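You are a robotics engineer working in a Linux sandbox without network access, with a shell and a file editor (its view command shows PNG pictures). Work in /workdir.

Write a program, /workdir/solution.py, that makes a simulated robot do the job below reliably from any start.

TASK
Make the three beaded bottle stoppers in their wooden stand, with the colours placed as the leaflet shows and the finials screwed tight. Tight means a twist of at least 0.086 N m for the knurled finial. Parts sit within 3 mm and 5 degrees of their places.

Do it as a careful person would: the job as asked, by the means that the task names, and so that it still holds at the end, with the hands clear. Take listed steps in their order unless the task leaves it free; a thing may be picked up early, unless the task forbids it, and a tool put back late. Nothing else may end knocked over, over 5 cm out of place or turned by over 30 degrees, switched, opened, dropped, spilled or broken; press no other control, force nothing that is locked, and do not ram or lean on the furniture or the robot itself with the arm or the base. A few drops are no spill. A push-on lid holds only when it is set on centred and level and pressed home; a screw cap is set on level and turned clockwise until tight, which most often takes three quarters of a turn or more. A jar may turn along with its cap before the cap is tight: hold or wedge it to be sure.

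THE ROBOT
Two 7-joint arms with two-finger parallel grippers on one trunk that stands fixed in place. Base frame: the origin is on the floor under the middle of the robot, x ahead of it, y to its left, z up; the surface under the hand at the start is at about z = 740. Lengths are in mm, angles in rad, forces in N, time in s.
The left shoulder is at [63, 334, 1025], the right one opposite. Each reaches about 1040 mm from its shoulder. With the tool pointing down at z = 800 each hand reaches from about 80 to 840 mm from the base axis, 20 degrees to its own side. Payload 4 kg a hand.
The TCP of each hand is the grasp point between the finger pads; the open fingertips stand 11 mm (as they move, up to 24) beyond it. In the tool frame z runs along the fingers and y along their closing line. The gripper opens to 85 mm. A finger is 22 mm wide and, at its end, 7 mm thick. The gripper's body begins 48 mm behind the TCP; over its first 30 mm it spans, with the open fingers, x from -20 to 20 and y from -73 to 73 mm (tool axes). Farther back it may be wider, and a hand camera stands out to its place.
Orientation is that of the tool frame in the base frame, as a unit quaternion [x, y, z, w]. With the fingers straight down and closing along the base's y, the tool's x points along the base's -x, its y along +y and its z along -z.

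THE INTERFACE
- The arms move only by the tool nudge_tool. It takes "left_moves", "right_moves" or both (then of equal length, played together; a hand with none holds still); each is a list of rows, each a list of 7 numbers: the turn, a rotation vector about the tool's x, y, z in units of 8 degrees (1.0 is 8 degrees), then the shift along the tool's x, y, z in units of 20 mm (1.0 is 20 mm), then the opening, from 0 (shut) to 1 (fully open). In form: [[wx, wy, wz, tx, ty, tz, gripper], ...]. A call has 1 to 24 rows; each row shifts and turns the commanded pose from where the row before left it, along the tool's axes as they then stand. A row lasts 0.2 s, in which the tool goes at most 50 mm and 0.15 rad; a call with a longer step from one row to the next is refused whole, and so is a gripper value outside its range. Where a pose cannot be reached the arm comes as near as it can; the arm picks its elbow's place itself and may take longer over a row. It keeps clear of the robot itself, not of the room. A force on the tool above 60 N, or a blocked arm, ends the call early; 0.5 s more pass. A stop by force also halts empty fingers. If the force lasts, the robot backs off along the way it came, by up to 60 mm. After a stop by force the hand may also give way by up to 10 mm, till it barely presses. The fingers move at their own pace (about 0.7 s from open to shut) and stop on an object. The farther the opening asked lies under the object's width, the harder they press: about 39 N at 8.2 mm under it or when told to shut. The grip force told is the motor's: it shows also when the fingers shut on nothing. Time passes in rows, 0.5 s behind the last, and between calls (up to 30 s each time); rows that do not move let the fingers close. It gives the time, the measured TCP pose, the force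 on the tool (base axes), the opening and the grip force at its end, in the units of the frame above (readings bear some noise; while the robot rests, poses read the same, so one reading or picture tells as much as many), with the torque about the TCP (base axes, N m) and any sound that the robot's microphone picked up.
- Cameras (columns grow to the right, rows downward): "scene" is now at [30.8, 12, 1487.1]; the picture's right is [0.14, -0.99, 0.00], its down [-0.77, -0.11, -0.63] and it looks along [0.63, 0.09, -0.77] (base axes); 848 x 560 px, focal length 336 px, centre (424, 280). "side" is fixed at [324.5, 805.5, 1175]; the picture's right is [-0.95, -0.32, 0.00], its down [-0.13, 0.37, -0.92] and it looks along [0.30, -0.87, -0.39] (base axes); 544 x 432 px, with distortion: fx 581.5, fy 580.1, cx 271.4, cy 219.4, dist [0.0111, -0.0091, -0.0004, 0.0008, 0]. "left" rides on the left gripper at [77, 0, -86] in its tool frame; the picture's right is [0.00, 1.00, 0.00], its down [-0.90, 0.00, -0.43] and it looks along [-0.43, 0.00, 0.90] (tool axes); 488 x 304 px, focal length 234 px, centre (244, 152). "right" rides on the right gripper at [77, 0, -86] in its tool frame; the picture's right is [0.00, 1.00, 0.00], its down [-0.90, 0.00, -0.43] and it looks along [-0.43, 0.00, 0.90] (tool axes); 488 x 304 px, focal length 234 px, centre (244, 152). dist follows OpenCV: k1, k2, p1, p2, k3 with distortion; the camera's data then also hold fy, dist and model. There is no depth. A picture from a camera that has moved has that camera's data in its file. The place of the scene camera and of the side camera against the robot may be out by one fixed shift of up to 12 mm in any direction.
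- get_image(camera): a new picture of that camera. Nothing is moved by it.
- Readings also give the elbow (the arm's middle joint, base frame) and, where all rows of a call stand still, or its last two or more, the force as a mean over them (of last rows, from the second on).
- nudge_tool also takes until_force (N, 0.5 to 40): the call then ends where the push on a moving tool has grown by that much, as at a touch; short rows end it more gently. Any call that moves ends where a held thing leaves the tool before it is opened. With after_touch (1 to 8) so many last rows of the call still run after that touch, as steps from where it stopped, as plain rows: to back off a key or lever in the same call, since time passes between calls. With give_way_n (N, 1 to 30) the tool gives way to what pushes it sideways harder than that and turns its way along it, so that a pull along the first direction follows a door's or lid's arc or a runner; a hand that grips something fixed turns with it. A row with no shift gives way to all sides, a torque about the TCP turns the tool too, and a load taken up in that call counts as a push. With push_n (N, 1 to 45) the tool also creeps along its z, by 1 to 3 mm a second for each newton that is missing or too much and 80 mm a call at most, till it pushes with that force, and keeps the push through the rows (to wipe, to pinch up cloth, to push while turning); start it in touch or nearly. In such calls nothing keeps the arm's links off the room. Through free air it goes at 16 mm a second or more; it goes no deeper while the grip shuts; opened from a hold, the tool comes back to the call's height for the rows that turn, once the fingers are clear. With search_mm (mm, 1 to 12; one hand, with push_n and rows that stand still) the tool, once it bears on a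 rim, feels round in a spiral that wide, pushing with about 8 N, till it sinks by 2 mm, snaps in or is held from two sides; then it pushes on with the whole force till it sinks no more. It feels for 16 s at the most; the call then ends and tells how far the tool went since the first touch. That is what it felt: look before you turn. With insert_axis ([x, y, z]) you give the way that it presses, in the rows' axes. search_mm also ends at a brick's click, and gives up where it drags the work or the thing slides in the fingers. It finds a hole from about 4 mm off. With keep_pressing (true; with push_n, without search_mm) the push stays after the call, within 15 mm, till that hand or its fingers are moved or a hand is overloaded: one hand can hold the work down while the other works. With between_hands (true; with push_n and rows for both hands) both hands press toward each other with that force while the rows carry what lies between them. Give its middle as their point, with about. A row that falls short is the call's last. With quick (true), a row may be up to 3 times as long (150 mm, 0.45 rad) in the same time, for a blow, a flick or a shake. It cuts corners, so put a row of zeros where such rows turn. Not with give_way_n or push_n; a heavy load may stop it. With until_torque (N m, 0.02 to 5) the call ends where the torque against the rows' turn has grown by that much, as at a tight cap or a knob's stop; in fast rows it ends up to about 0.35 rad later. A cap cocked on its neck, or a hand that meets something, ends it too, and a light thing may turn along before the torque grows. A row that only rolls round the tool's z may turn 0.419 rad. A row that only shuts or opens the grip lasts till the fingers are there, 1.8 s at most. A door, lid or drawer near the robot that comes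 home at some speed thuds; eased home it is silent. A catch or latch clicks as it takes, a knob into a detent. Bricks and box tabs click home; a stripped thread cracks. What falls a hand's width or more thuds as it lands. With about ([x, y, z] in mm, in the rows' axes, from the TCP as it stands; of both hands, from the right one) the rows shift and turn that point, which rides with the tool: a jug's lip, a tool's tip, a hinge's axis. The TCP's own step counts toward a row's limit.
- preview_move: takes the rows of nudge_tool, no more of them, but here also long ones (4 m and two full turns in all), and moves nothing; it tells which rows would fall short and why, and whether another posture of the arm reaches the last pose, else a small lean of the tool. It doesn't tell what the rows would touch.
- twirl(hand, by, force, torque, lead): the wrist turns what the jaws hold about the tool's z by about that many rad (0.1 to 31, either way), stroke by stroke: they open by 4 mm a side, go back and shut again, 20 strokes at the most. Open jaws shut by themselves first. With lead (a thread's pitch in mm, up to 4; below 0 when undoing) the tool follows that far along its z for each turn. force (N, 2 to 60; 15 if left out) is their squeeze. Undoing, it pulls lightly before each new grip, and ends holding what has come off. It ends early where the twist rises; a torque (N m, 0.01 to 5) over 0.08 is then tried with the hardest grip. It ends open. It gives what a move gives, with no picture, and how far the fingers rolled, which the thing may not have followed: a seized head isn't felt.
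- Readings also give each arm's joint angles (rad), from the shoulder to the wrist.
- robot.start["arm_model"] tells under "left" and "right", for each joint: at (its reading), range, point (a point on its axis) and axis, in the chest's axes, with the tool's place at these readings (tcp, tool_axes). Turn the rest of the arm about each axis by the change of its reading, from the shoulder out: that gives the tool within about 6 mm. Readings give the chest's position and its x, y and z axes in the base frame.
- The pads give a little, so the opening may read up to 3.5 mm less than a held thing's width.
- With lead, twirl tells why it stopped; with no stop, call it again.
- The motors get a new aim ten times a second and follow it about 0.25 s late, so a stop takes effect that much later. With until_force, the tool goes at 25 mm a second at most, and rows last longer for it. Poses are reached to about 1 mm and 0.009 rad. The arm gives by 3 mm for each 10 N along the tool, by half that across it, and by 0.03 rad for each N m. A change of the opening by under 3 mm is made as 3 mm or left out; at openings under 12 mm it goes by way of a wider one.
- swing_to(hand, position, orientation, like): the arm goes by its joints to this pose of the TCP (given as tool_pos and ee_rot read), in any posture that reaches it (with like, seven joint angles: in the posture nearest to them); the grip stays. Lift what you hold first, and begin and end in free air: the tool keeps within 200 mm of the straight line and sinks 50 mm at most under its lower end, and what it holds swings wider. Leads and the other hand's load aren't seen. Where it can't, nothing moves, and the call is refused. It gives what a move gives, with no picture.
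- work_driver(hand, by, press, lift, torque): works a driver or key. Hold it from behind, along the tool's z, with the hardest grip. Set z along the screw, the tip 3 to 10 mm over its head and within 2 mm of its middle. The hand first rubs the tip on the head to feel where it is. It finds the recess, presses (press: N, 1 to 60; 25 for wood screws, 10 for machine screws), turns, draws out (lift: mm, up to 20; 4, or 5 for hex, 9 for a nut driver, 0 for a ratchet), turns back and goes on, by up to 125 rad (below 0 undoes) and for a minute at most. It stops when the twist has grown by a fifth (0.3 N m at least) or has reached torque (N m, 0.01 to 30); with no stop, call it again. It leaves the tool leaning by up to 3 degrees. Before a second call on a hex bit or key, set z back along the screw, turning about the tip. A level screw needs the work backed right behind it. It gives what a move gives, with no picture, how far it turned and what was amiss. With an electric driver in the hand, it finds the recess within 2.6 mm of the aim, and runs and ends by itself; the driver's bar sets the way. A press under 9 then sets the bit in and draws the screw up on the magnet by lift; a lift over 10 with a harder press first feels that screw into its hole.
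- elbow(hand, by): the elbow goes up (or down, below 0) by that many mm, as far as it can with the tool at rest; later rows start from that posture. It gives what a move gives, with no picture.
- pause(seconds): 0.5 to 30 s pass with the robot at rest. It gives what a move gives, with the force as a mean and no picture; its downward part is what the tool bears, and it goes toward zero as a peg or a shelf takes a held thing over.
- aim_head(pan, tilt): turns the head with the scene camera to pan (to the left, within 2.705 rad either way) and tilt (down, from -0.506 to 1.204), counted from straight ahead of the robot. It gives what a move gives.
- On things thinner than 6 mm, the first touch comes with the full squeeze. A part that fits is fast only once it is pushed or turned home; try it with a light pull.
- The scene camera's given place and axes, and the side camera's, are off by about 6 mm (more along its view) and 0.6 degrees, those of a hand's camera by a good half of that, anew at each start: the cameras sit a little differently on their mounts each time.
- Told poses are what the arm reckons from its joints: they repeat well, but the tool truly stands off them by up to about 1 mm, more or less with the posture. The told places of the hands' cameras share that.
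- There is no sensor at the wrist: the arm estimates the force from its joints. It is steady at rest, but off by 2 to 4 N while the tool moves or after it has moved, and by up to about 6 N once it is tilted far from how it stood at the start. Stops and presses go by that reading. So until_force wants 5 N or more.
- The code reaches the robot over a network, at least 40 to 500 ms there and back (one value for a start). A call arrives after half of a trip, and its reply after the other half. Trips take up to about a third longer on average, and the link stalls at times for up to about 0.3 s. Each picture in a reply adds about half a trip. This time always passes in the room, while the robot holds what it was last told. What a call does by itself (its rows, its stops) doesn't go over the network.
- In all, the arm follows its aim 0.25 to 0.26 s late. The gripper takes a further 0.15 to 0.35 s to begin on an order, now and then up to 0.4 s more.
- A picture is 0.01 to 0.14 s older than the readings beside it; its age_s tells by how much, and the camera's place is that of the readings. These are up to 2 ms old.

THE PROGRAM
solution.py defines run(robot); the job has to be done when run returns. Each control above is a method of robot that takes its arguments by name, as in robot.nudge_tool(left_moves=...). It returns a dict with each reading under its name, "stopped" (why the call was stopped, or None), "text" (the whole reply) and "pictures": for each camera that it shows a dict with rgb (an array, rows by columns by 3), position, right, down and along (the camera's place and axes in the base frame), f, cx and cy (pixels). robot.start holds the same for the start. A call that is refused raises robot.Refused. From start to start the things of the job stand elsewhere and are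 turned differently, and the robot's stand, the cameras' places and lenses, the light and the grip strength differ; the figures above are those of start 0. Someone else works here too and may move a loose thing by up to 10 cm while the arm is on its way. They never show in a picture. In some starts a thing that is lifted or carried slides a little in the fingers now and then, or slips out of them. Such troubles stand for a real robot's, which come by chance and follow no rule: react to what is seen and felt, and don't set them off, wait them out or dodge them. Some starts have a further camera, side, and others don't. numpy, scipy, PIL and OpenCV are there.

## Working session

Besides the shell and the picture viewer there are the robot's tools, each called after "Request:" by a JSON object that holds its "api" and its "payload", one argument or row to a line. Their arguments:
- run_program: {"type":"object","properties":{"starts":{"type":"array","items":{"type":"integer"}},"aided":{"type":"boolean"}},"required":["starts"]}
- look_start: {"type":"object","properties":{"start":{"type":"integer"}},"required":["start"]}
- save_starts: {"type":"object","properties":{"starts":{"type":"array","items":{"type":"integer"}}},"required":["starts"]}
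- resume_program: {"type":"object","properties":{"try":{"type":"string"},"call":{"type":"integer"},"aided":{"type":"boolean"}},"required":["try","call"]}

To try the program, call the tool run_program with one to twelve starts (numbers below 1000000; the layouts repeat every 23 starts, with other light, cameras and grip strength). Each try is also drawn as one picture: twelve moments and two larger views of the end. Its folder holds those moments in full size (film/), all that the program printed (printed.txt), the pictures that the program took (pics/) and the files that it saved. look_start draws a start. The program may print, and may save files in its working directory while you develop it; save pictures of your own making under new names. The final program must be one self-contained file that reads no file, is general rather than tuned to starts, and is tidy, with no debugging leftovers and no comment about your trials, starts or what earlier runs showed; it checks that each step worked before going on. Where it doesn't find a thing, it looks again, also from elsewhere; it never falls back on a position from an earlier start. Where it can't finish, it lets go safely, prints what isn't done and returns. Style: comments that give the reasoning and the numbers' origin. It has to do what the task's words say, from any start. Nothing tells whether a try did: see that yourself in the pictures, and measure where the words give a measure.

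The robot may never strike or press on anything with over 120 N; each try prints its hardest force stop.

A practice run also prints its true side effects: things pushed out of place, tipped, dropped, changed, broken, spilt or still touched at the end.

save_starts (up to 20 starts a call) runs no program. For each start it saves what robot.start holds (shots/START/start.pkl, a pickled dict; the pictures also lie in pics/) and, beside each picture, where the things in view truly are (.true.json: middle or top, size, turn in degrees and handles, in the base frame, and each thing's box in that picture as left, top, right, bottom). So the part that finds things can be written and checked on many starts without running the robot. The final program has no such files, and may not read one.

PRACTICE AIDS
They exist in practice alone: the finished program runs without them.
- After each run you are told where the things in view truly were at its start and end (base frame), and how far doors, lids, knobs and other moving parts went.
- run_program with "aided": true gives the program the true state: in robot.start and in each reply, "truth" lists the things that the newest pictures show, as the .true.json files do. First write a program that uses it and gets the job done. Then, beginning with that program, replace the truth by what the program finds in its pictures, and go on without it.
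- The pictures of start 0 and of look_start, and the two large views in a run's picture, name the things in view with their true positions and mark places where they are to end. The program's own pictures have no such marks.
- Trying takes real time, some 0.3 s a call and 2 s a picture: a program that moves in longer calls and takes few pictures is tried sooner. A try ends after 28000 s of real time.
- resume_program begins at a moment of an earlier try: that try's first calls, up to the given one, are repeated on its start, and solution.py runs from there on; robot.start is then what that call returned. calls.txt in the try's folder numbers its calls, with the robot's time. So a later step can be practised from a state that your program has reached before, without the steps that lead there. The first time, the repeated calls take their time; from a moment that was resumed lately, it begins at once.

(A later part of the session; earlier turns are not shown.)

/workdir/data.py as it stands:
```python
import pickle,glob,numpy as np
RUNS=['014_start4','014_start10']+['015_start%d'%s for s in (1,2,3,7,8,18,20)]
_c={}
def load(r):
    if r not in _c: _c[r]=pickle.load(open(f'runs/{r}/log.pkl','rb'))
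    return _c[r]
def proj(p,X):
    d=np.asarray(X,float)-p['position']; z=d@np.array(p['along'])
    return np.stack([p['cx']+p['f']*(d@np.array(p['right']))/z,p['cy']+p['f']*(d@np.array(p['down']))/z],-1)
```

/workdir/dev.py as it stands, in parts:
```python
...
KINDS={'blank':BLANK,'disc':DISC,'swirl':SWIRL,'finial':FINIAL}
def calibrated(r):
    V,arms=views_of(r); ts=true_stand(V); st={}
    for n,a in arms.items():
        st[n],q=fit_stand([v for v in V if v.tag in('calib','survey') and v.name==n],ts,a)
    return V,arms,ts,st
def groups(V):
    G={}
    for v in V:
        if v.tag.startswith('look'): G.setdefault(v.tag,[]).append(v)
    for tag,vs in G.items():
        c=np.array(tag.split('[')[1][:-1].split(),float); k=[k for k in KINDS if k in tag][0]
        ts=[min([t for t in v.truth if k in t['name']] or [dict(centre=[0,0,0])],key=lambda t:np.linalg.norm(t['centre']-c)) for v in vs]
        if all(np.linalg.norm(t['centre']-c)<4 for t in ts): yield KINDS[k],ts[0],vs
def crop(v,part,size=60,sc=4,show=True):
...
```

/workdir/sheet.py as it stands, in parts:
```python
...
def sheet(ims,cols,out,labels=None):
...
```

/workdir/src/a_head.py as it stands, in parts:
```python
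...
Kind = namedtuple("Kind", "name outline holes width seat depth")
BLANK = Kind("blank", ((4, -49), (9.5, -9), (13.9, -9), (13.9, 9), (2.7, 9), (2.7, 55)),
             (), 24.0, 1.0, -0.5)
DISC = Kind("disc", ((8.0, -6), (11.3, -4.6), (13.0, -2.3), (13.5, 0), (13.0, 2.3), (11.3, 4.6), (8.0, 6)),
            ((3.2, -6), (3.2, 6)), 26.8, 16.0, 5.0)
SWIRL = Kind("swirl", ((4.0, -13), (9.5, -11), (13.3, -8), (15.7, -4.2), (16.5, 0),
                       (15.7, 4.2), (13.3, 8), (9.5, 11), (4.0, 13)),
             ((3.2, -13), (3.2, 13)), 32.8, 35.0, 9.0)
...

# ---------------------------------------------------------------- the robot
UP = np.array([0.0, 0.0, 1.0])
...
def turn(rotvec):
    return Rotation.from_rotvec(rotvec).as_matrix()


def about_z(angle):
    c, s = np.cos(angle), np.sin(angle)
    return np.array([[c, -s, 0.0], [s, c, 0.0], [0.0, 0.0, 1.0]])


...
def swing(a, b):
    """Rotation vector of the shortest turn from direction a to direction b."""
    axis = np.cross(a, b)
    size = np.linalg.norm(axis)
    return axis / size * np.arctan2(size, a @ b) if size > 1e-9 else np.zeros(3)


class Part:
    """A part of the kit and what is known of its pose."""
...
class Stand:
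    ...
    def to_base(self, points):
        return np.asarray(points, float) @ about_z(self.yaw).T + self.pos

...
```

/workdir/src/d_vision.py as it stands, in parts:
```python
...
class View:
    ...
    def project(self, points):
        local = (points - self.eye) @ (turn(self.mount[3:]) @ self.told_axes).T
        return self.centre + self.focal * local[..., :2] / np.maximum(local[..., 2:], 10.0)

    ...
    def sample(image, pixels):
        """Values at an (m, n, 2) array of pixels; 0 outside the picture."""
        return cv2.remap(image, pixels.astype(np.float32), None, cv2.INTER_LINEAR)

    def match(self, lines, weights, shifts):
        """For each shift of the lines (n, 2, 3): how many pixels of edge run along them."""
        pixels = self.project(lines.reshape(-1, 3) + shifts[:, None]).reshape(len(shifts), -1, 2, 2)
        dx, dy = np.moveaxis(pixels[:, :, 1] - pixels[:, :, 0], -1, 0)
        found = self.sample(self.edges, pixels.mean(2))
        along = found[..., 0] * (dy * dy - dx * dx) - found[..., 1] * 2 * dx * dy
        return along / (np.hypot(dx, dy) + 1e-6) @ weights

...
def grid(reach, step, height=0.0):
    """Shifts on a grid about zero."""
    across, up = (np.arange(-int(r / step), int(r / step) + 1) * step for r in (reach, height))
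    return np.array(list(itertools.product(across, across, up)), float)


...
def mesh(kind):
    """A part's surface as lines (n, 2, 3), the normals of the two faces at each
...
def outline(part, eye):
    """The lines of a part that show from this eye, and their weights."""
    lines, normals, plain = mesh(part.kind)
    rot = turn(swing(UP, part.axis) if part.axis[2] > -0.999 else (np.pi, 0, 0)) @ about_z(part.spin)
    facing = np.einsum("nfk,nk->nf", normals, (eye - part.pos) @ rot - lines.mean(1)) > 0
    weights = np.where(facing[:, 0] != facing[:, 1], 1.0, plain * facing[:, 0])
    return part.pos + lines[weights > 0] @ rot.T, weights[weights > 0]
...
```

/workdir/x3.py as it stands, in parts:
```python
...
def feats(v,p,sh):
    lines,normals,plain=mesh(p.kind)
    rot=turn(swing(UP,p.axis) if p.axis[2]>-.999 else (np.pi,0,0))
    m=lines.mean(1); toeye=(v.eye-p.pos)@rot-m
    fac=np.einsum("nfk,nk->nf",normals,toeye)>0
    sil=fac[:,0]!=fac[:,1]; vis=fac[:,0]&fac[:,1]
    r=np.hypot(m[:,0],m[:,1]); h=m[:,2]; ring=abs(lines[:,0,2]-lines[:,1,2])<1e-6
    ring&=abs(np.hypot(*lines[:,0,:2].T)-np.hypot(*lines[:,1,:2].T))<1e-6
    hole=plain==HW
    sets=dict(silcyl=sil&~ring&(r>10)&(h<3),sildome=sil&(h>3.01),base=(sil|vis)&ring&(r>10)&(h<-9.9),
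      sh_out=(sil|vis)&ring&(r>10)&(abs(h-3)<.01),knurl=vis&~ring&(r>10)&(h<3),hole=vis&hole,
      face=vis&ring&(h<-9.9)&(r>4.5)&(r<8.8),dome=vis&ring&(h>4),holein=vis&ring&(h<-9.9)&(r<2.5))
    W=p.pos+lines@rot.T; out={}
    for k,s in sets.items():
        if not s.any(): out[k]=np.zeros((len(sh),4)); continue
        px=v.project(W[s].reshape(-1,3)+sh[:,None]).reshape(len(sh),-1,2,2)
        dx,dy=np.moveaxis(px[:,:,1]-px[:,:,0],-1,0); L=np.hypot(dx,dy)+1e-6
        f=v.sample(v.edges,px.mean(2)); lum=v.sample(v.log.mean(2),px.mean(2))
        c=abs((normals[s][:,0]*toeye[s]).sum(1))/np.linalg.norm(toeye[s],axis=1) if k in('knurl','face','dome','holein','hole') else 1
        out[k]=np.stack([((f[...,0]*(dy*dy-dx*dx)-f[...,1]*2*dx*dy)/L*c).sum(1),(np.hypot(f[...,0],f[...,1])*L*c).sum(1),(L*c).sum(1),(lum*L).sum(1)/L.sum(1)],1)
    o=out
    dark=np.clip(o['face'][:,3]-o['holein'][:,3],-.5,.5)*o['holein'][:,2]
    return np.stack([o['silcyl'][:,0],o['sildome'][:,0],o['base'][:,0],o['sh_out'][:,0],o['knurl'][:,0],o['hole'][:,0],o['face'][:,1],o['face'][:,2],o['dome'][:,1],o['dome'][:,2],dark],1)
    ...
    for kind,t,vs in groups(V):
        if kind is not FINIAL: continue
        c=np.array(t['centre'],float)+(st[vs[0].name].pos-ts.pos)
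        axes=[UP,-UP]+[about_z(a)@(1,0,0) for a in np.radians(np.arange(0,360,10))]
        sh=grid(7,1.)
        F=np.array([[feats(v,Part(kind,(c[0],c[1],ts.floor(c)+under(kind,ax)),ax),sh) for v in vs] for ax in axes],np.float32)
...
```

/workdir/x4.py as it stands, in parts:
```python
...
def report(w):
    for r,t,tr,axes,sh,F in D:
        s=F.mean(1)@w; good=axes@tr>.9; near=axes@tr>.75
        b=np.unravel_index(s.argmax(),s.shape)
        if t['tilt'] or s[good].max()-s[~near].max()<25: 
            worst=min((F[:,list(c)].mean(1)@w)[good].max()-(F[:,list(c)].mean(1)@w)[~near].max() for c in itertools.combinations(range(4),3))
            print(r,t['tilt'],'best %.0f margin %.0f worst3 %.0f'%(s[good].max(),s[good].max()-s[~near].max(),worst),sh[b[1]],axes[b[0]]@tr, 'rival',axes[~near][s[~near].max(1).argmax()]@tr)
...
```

View /workdir/v/a.png

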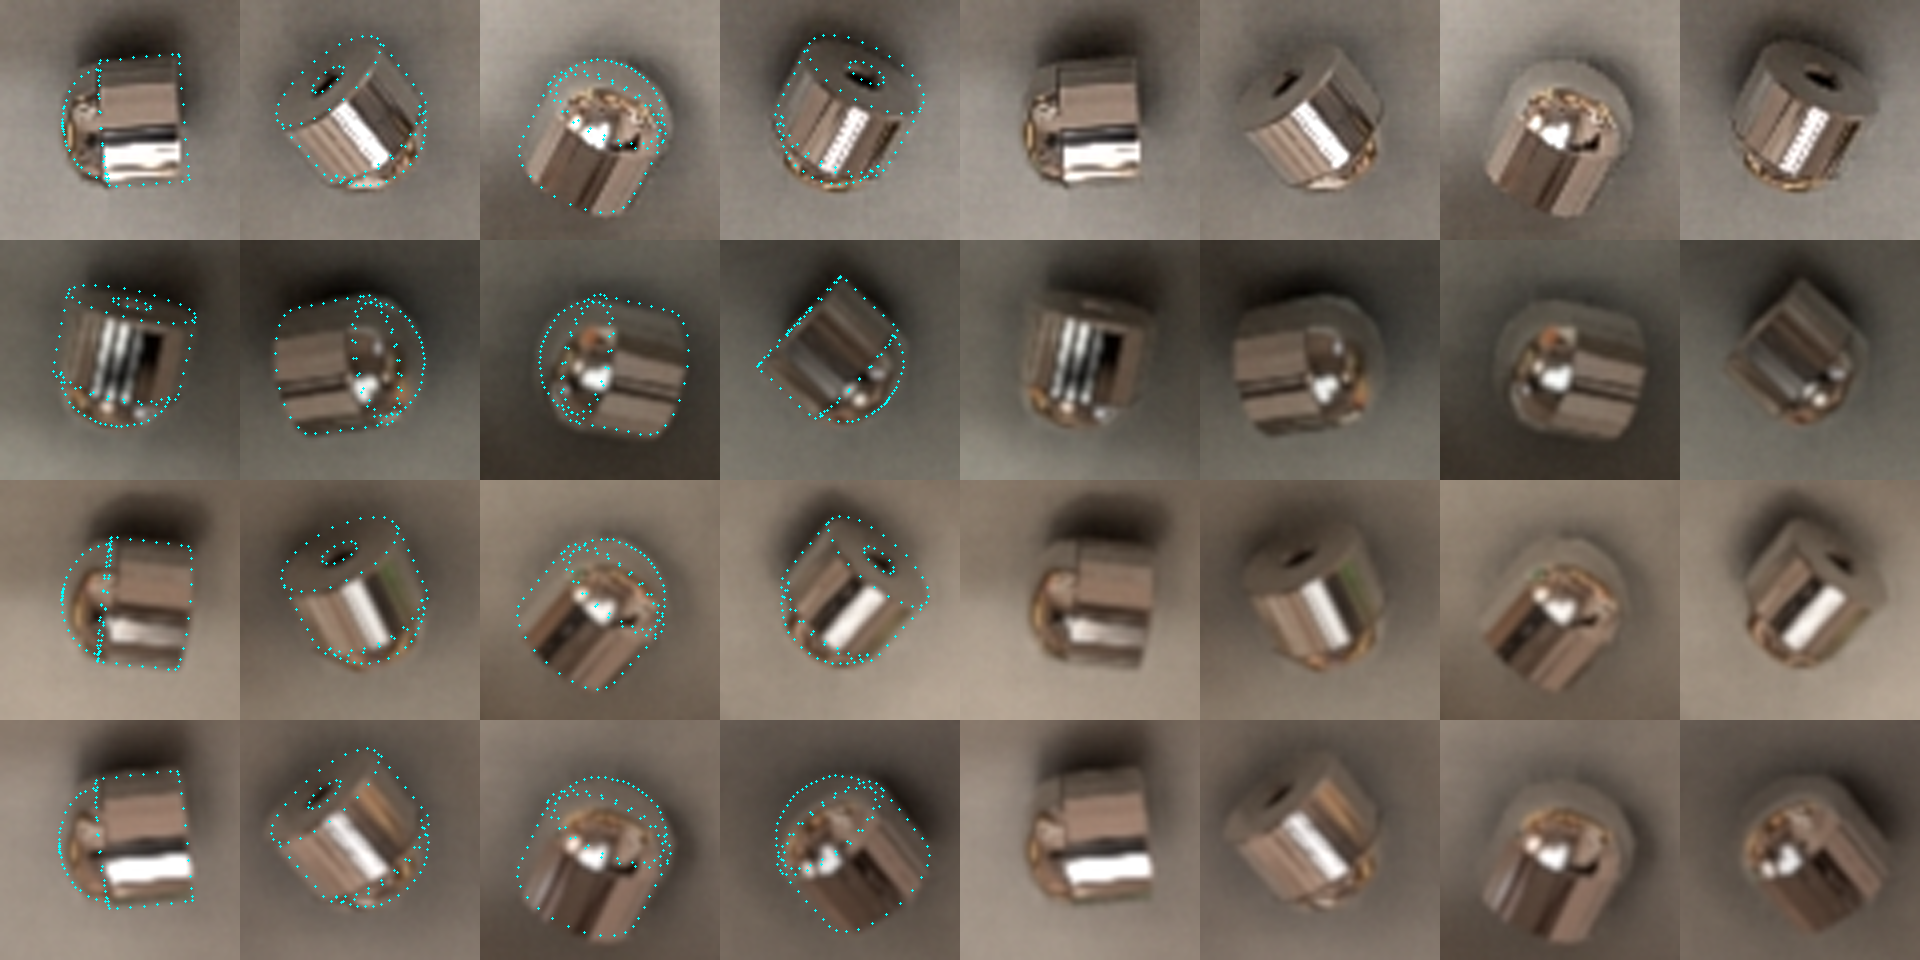

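```bash
cd /workdir && cat > x6.py <<'E'
from dev import *
import dev
obs={k:[] for k in KINDS}
for r in RUNS[1:]:
    V,arms,ts,st=calibrated(r)
    for kind,t,vs in groups(V):
        c=np.array(t['centre'],float)+(st[vs[0].name].pos-ts.pos)
        if t['tilt']==0 or kind is SWIRL: tr=UP
        elif t['tilt']==180: tr=-UP
        else: tr=about_z(np.radians(t['yaw']+(-90 if r[9:] in('4','3','7','20') else 90)))@(1,0,0)
        if t['tilt']==90: c[2]=750.4
        if kind is BLANK: c[2]-=3
        sh=grid(2,.25); p=Part(kind,c,tr)
        s=sum(v.match(*outline(p,v.eye),sh) for v in vs); p.pos=c+sh[s.argmax()]
        obs[kind.name].append((p,vs,sh[s.argmax()]))
# radial profile: mean edge response of a silhouette tangent to (r,h) -> use support function by direction
def support(name):
    print(name,'pos err sd',np.std([o[2] for o in obs[name]],0),np.mean([o[2] for o in obs[name]],0))
    acc={}
    for p,vs,_ in obs[name]:
        lines,normals,plain=mesh(p.kind)
        rot=turn(swing(UP,p.axis) if p.axis[2]>-.999 else (np.pi,0,0))
        for v in vs:
            m=lines.mean(1); fac=np.einsum("nfk,nk->nf",normals,(v.eye-p.pos)@rot-m)>0
            sil=fac[:,0]!=fac[:,1]
            W=p.pos+lines[sil]@rot.T
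            px=v.project(W); d=px[:,1]-px[:,0]; L=np.linalg.norm(d,axis=1); n=d[:,::-1]*(1,-1)/L[:,None]
            mid=px.mean(1); n*=np.sign(((mid-v.project(p.pos))*n).sum(1))[:,None]
            k=v.focal/np.linalg.norm(v.eye-p.pos); steps=np.arange(-2,2.1,.25)
            f=v.sample(v.edges,mid+k*steps[:,None,None]*n); s=f[...,0]*(n[:,0]**2-n[:,1]**2)+f[...,1]*2*n.prod(1)
            for i,mm in enumerate(m[sil]):
                key=(round(mm[2]),round(np.hypot(mm[0],mm[1]))); a=acc.setdefault(key,[0,0]); a[0]=a[0]+s[:,i]*L[i]; a[1]+=L[i]
    for key in sorted(acc):
        a=acc[key]
        if a[1]>150: print('  h,r',key,'off',steps[a[0].argmax()],'peak %.2f'%(a[0].max()/a[1]),int(a[1]))
for n in ('finial','swirl','disc'): support(n)
ims=[]
for n in ('swirl','disc','blank'):
    for p,vs,_ in obs[n][3:7]: ims+=[crop(v,p,*((80,3) if n!='blank' else (120,2))) for v in vs]
sheet(ims,8,'v/a.png')
E
python x6.py
```

```text
finial pos err sd [0.31 0.4  0.  ] [0.28 0.12 0.  ]
  h,r (-10, 10) off 0.0 peak 0.62 3786
  h,r (-9, 10) off -0.25 peak 0.54 360
  h,r (-7, 10) off -0.25 peak 0.66 365
  h,r (-5, 10) off -0.25 peak 0.69 369
  h,r (-2, 10) off -0.25 peak 0.67 374
  h,r (0, 10) off -0.25 peak 0.69 379
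  h,r (2, 10) off -0.5 peak 0.68 385
  h,r (3, 9) off 1.25 peak 0.57 3021
  h,r (3, 10) off 0.0 peak 0.54 4310
  h,r (4, 9) off 0.75 peak 0.59 239
  h,r (5, 9) off 0.75 peak 0.60 242
  h,r (6, 8) off 0.5 peak 0.73 2253
  h,r (8, 6) off 0.25 peak 0.72 320
swirl pos err sd [0.25 0.36 0.  ] [0.29 0.02 0.  ]
  h,r (-4, 16) off 0.25 peak 0.98 1708
  h,r (0, 16) off -0.25 peak 0.94 1843
  h,r (3, 16) off -0.25 peak 0.89 151
  h,r (4, 16) off 0.0 peak 0.82 1828
  h,r (8, 13) off 0.5 peak 0.91 1016
disc pos err sd [0.27 0.27 0.  ] [ 0.21 -0.34  0.  ]
  h,r (-2, 13) off 0.5 peak 0.84 1859
  h,r (-1, 13) off -0.75 peak 0.80 151
  h,r (0, 13) off -0.25 peak 0.98 1366
  h,r (1, 13) off 0.25 peak 1.13 173
  h,r (2, 13) off 1.0 peak 1.23 2470
```

View /workdir/v/a.png

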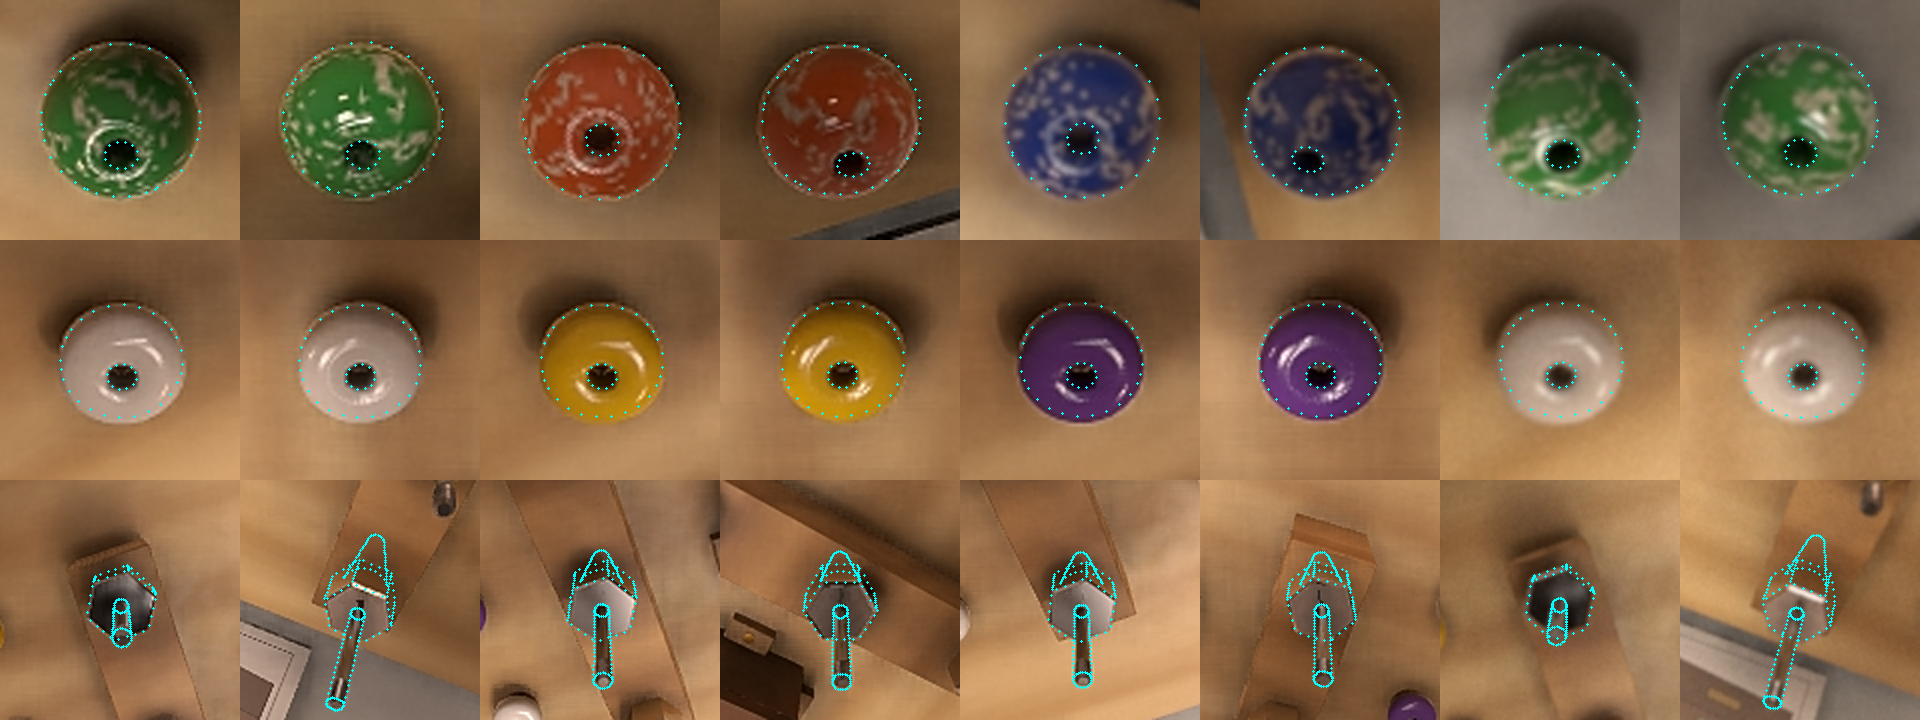

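```bash
cd /workdir && python - <<'E'
s=open('src/a_head.py').read()
i=s.index('DISC = Kind'); j=s.index('# ---------------------------------------------------------------- the robot')
s=s[:i]+'''DISC = Kind("disc", ((10.3, -6), (12.6, -4.5), (13.4, -2.2), (13.5, 0), (13.4, 2.2), (12.6, 4.5), (10.3, 6)),
            ((2.9, -6), (2.9, 6)), 26.8, 16.0, 5.0)
SWIRL = Kind("swirl", ((4.0, -13), (9.8, -11.3), (13.7, -8.2), (15.8, -4.2), (16.4, 0),
                       (15.8, 4.2), (13.7, 8.2), (9.8, 11.3), (4.0, 13)),
             ((2.9, -13), (2.9, 13)), 32.8, 35.0, 9.0)
FINIAL = Kind("finial", ((10.3, -10), (10.3, 3), (9.1, 5.7), (6.8, 8.1), (3.5, 9.6), (1.0, 10)),
              ((2.9, -10),), 20.8, 58.0, 7.5)

'''+s[j:]
open('src/a_head.py','w').write(s)
s=open('x3.py').read()
s=s.replace("(np.hypot(f[...,0],f[...,1])*L*c).sum(1)","(v.sample(v.glint,px.mean(2))*L*c).sum(1)")
s=s.replace("sh=grid(7,1.)","sh=grid(5,1.)")
s=s.replace("        if kind is not FINIAL: continue\n","""        if kind is not FINIAL: continue
        for v in vs:
            E=sum((cv2.Scharr(v.log,-1,dx,1-dx,scale=1/32)**2).mean(2) for dx in (0,1)); v.glint=E/(E+.07**2)
""")
s=s.replace("np.arange(0,360,10)","np.arange(0,360,15)")
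open('x3.py','w').write(s)
E
time python x3.py; python - <<'E'
from x4 import *
w=minimize(loss,np.zeros(11),args=(1.,),jac=True).x
print(dict(zip(names,w.round(2).tolist()))); report(w)
for w in ([1,2,2,1,1.3,1,0,0,0,0,0],[1,2,2,1,1.3,1,0,0,.5,0,0],[1.5,1.5,1.5,1.5,1.3,1.5,0,0,.5,0,0],[1.5,1.5,1.5,1.5,1.3,1.5,-1,.5,.5,0,0]):
    print(w); report(np.array(w))
E
```

```text
{'silcyl': 1.05, 'sildome': 1.63, 'base': 1.64, 'shoulder': 1.59, 'knurl': 1.57, 'hole': 0.08, 'facemag': -0.07, 'facelen': 0.0, 'domemag': 0.37, 'domelen': 0.08, 'dark': 0.08}
014_start4 90 best 170 margin 54 worst3 52 [0. 1. 0.] 0.9998476951563913 rival 0.0
014_start10 180 best 251 margin 89 worst3 63 [1. 0. 0.] 1.0 rival -1.0
015_start1 90 best 216 margin 46 worst3 26 [ 1. -1.  0.] 0.9945218953682734 rival -0.9876883405951378
015_start2 90 best 236 margin 72 worst3 60 [ 0. -1.  0.] 1.0 rival 0.0
015_start3 90 best 228 margin 58 worst3 50 [0. 0. 0.] 1.0 rival -1.0
015_start7 90 best 230 margin 59 worst3 52 [ 0. -1.  0.] 0.9998476951563913 rival -0.9702957262759966
015_start8 90 best 234 margin 72 worst3 56 [0. 0. 0.] 1.0 rival -1.0
015_start20 90 best 205 margin 40 worst3 16 [-1.  1.  0.] 0.9975640502598242 rival -0.9975640502598242
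[1, 2, 2, 1, 1.3, 1, 0, 0, 0, 0, 0]
014_start4 90 best 147 margin 45 worst3 29 [0. 1. 0.] 0.9998476951563913 rival -0.9702957262759965
014_start4 0 best 110 margin 8 worst3 -5 [1. 0. 0.] 1.0 rival 0.0
014_start4 0 best 130 margin 22 worst3 8 [1. 0. 0.] 1.0 rival 0.0
014_start10 0 best 138 margin 0 worst3 -10 [0. 0. 0.] 1.0 rival 0.0
014_start10 180 best 302 margin 173 worst3 151 [1. 0. 0.] 1.0 rival 0.0
015_start1 90 best 194 margin 48 worst3 35 [0. 0. 0.] 0.9945218953682734 rival -0.9876883405951378
015_start2 90 best 211 margin 73 worst3 58 [ 0. -1.  0.] 1.0 rival -0.9659258262890684
015_start3 90 best 209 margin 63 worst3 54 [0. 0. 0.] 1.0 rival -1.0
015_start3 0 best 128 margin 15 worst3 -6 [0. 0. 0.] 1.0 rival 0.0
015_start7 90 best 212 margin 64 worst3 53 [0. 0. 0.] 0.9998476951563913 rival -0.9702957262759966
015_start7 0 best 128 margin 5 worst3 -5 [0. 0. 0.] 1.0 rival -1.0
015_start8 90 best 212 margin 67 worst3 59 [0. 0. 0.] 1.0 rival -1.0
015_start8 0 best 104 margin -22 worst3 -28 [0. 1. 0.] 0.0 rival 0.0
015_start8 0 best 136 margin 19 worst3 -5 [0. 0. 0.] 1.0 rival 0.0
015_start18 0 best 138 margin 23 worst3 -8 [0. 0. 0.] 1.0 rival 0.0
015_start20 90 best 187 margin 44 worst3 17 [-1.  1.  0.] 0.9975640502598242 rival -0.9975640502598242
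[1, 2, 2, 1, 1.3, 1, 0, 0, 0.5, 0, 0]
014_start4 90 best 170 margin 63 worst3 47 [0. 1. 0.] 0.9998476951563913 rival -0.9998476951563913
014_start10 180 best 302 margin 143 worst3 112 [1. 0. 0.] 1.0 rival -1.0
015_start1 90 best 214 margin 45 worst3 32 [0. 0. 0.] 0.9945218953682734 rival -0.9876883405951378
015_start2 90 best 232 margin 80 worst3 58 [ 0. -1.  0.] 1.0 rival 0.0
015_start3 90 best 233 margin 68 worst3 62 [0. 0. 0.] 1.0 rival -1.0
015_start7 90 best 235 margin 68 worst3 62 [0. 0. 0.] 0.9998476951563913 rival -0.9702957262759966
015_start8 90 best 227 margin 63 worst3 53 [0. 0. 0.] 1.0 rival -1.0
015_start8 0 best 172 margin 24 worst3 15 [1. 1. 0.] 1.0 rival 0.0
015_start20 90 best 201 margin 40 worst3 15 [-1.  1.  0.] 0.9975640502598242 rival -0.9975640502598242
[1.5, 1.5, 1.5, 1.5, 1.3, 1.5, 0, 0, 0.5, 0, 0]
014_start4 90 best 156 margin 49 worst3 47 [0. 0. 0.] 0.9998476951563913 rival 0.0
014_start10 180 best 268 margin 115 worst3 85 [1. 0. 0.] 1.0 rival -1.0
015_start1 90 best 209 margin 45 worst3 27 [ 1. -1.  0.] 0.9945218953682734 rival -0.9876883405951378
015_start2 90 best 229 margin 70 worst3 60 [ 0. -1.  0.] 1.0 rival 0.0
015_start3 90 best 218 margin 56 worst3 51 [0. 0. 0.] 1.0 rival -1.0
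015_start7 90 best 221 margin 52 worst3 47 [0. 0. 0.] 0.9998476951563913 rival -0.9998476951563913
015_start8 90 best 227 margin 69 worst3 57 [0. 0. 0.] 1.0 rival -1.0
015_start20 90 best 193 margin 33 worst3 12 [0. 1. 0.] 0.9975640502598242 rival -0.9975640502598242
[1.5, 1.5, 1.5, 1.5, 1.3, 1.5, -1, 0.5, 0.5, 0, 0]
014_start4 90 best 156 margin 49 worst3 40 [0. 0. 0.] 0.9998476951563913 rival 0.0
014_start10 180 best 313 margin 160 worst3 127 [1. 0. 0.] 1.0 rival -1.0
015_start1 90 best 210 margin 44 worst3 31 [ 1. -1.  0.] 0.9945218953682734 rival -0.9876883405951378
015_start2 90 best 231 margin 73 worst3 63 [ 0. -1.  0.] 1.0 rival 0.0
015_start3 90 best 217 margin 56 worst3 50 [0. 0. 0.] 1.0 rival -1.0
015_start7 90 best 220 margin 50 worst3 45 [0. 0. 0.] 0.9998476951563913 rival -0.9998476951563913
015_start8 90 best 232 margin 72 worst3 61 [0. 0. 0.] 1.0 rival -1.0
015_start20 90 best 197 margin 35 worst3 15 [0. 1. 0.] 0.9975640502598242 rival -0.9975640502598242
real	1m22.947s
user	1m27.049s
sys	0m1.030s
```

```bash
cd /workdir && cat > x7.py <<'E'
from dev import *
import pickle
names=['blue','green','orange','white','yellow','purple','finial']
C={n:[] for n in names+['board','table','peg']}
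for r in RUNS:
    V,arms,ts,st=calibrated(r)
    for v in V:
        if v.tag in('calib','leaflet'): continue
        def col(p,rad):
            u=v.project(p); k=v.focal/np.linalg.norm(v.eye-p); g=grid(rad,rad/4)[:,:2]; g=g[np.hypot(*g.T)<=rad]
            px=(u+g*k)[None]
            if v.sample(v.open,px).min()==0: return None
            L=v.sample(v.log,px)[0]; return np.array([np.median(L[:,0]-L[:,1]),np.median(L[:,2]-L[:,1]),np.median(L[:,1])])
        for t in v.truth:
            n=[n for n in names if n in t['name']]
            if n and v.tag!='scene' and (v.tag=='survey' or n[0] in v.tag):
                c=col(np.array(t['centre']),10 if 'bead' in t['name'] else 7)
                if c is not None: C[n[0]].append((*c,r=='014_start4' and v.name=='right'))
        if v.tag=='survey':
            for n,p in (('board',(-120,200,-54)),('board',(-120,-100,-54)),('table',(-200,-50,-68)),('table',(0,-420,-68)),('peg',(20,-165,-48))):
                c=col(ts.to_base(p),8)
                if c is not None: C[n].append((*c,r=='014_start4' and v.name=='right'))
im=np.full((900,900,3),255,np.uint8)
cols=dict(blue=(0,0,255),green=(0,200,0),orange=(255,100,0),white=(0,200,200),yellow=(200,200,0),purple=(160,0,200),finial=(0,0,0),board=(150,100,50),table=(150,150,150),peg=(255,150,150))
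for n,c in C.items():
    c=np.array(c); ok=c[:,3]==0
    print(n,len(c),np.median(c[ok,:3],0),np.percentile(c[ok,:2],[3,97],axis=0).T.ravel(), 'over',c[~ok,:2][:4].ravel())
    for a in c: cv2.circle(im,(int(450+a[0]*280),int(400-a[1]*220)),4,cols[n],1 if a[3] else -1)
cv2.imwrite('v/a.png',im[...,::-1])
E
python x7.py
```

```text
blue 60 [-0.01  0.33  4.62] [-0.08  0.05  0.25  0.45] over [-0.01  0.01 -0.01  0.01]
green 39 [-0.25 -0.46  4.81] [-0.35 -0.18 -0.53 -0.33] over [-0.09 -0.27 -0.19 -0.45 -0.2  -0.49]
orange 64 [ 0.56 -0.33  4.76] [ 0.42  0.67 -0.42 -0.25] over [ 0.01 -0.16  0.   -0.1   0.23 -0.35  0.42 -0.37]
white 45 [ 0.09 -0.1   5.28] [ 0.    0.14 -0.14 -0.01] over []
yellow 54 [ 0.26 -1.33  5.1 ] [ 0.09  0.32 -1.45 -1.07] over []
purple 52 [0.45 0.54 4.27] [0.29 0.52 0.34 0.64] over []
finial 210 [ 0.15 -0.14  4.68] [ 0.09  0.21 -0.18 -0.09] over [ 0.01 -0.04  0.05 -0.08  0.   -0.03  0.   -0.02]
board 33 [ 0.2  -0.32  5.17] [ 0.14  0.25 -0.41 -0.26] over [-0.   -0.    0.   -0.03  0.    0.  ]
table 45 [ 0.07 -0.09  5.06] [ 0.04  0.1  -0.11 -0.05] over [ 0. -0. -0. -0.  0. -0.  0.  0.]
peg 45 [ 0.3  -0.42  4.85] [ 0.24  0.34 -0.47 -0.29] over [ 0.   -0.3   0.   -0.28  0.   -0.24]
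```

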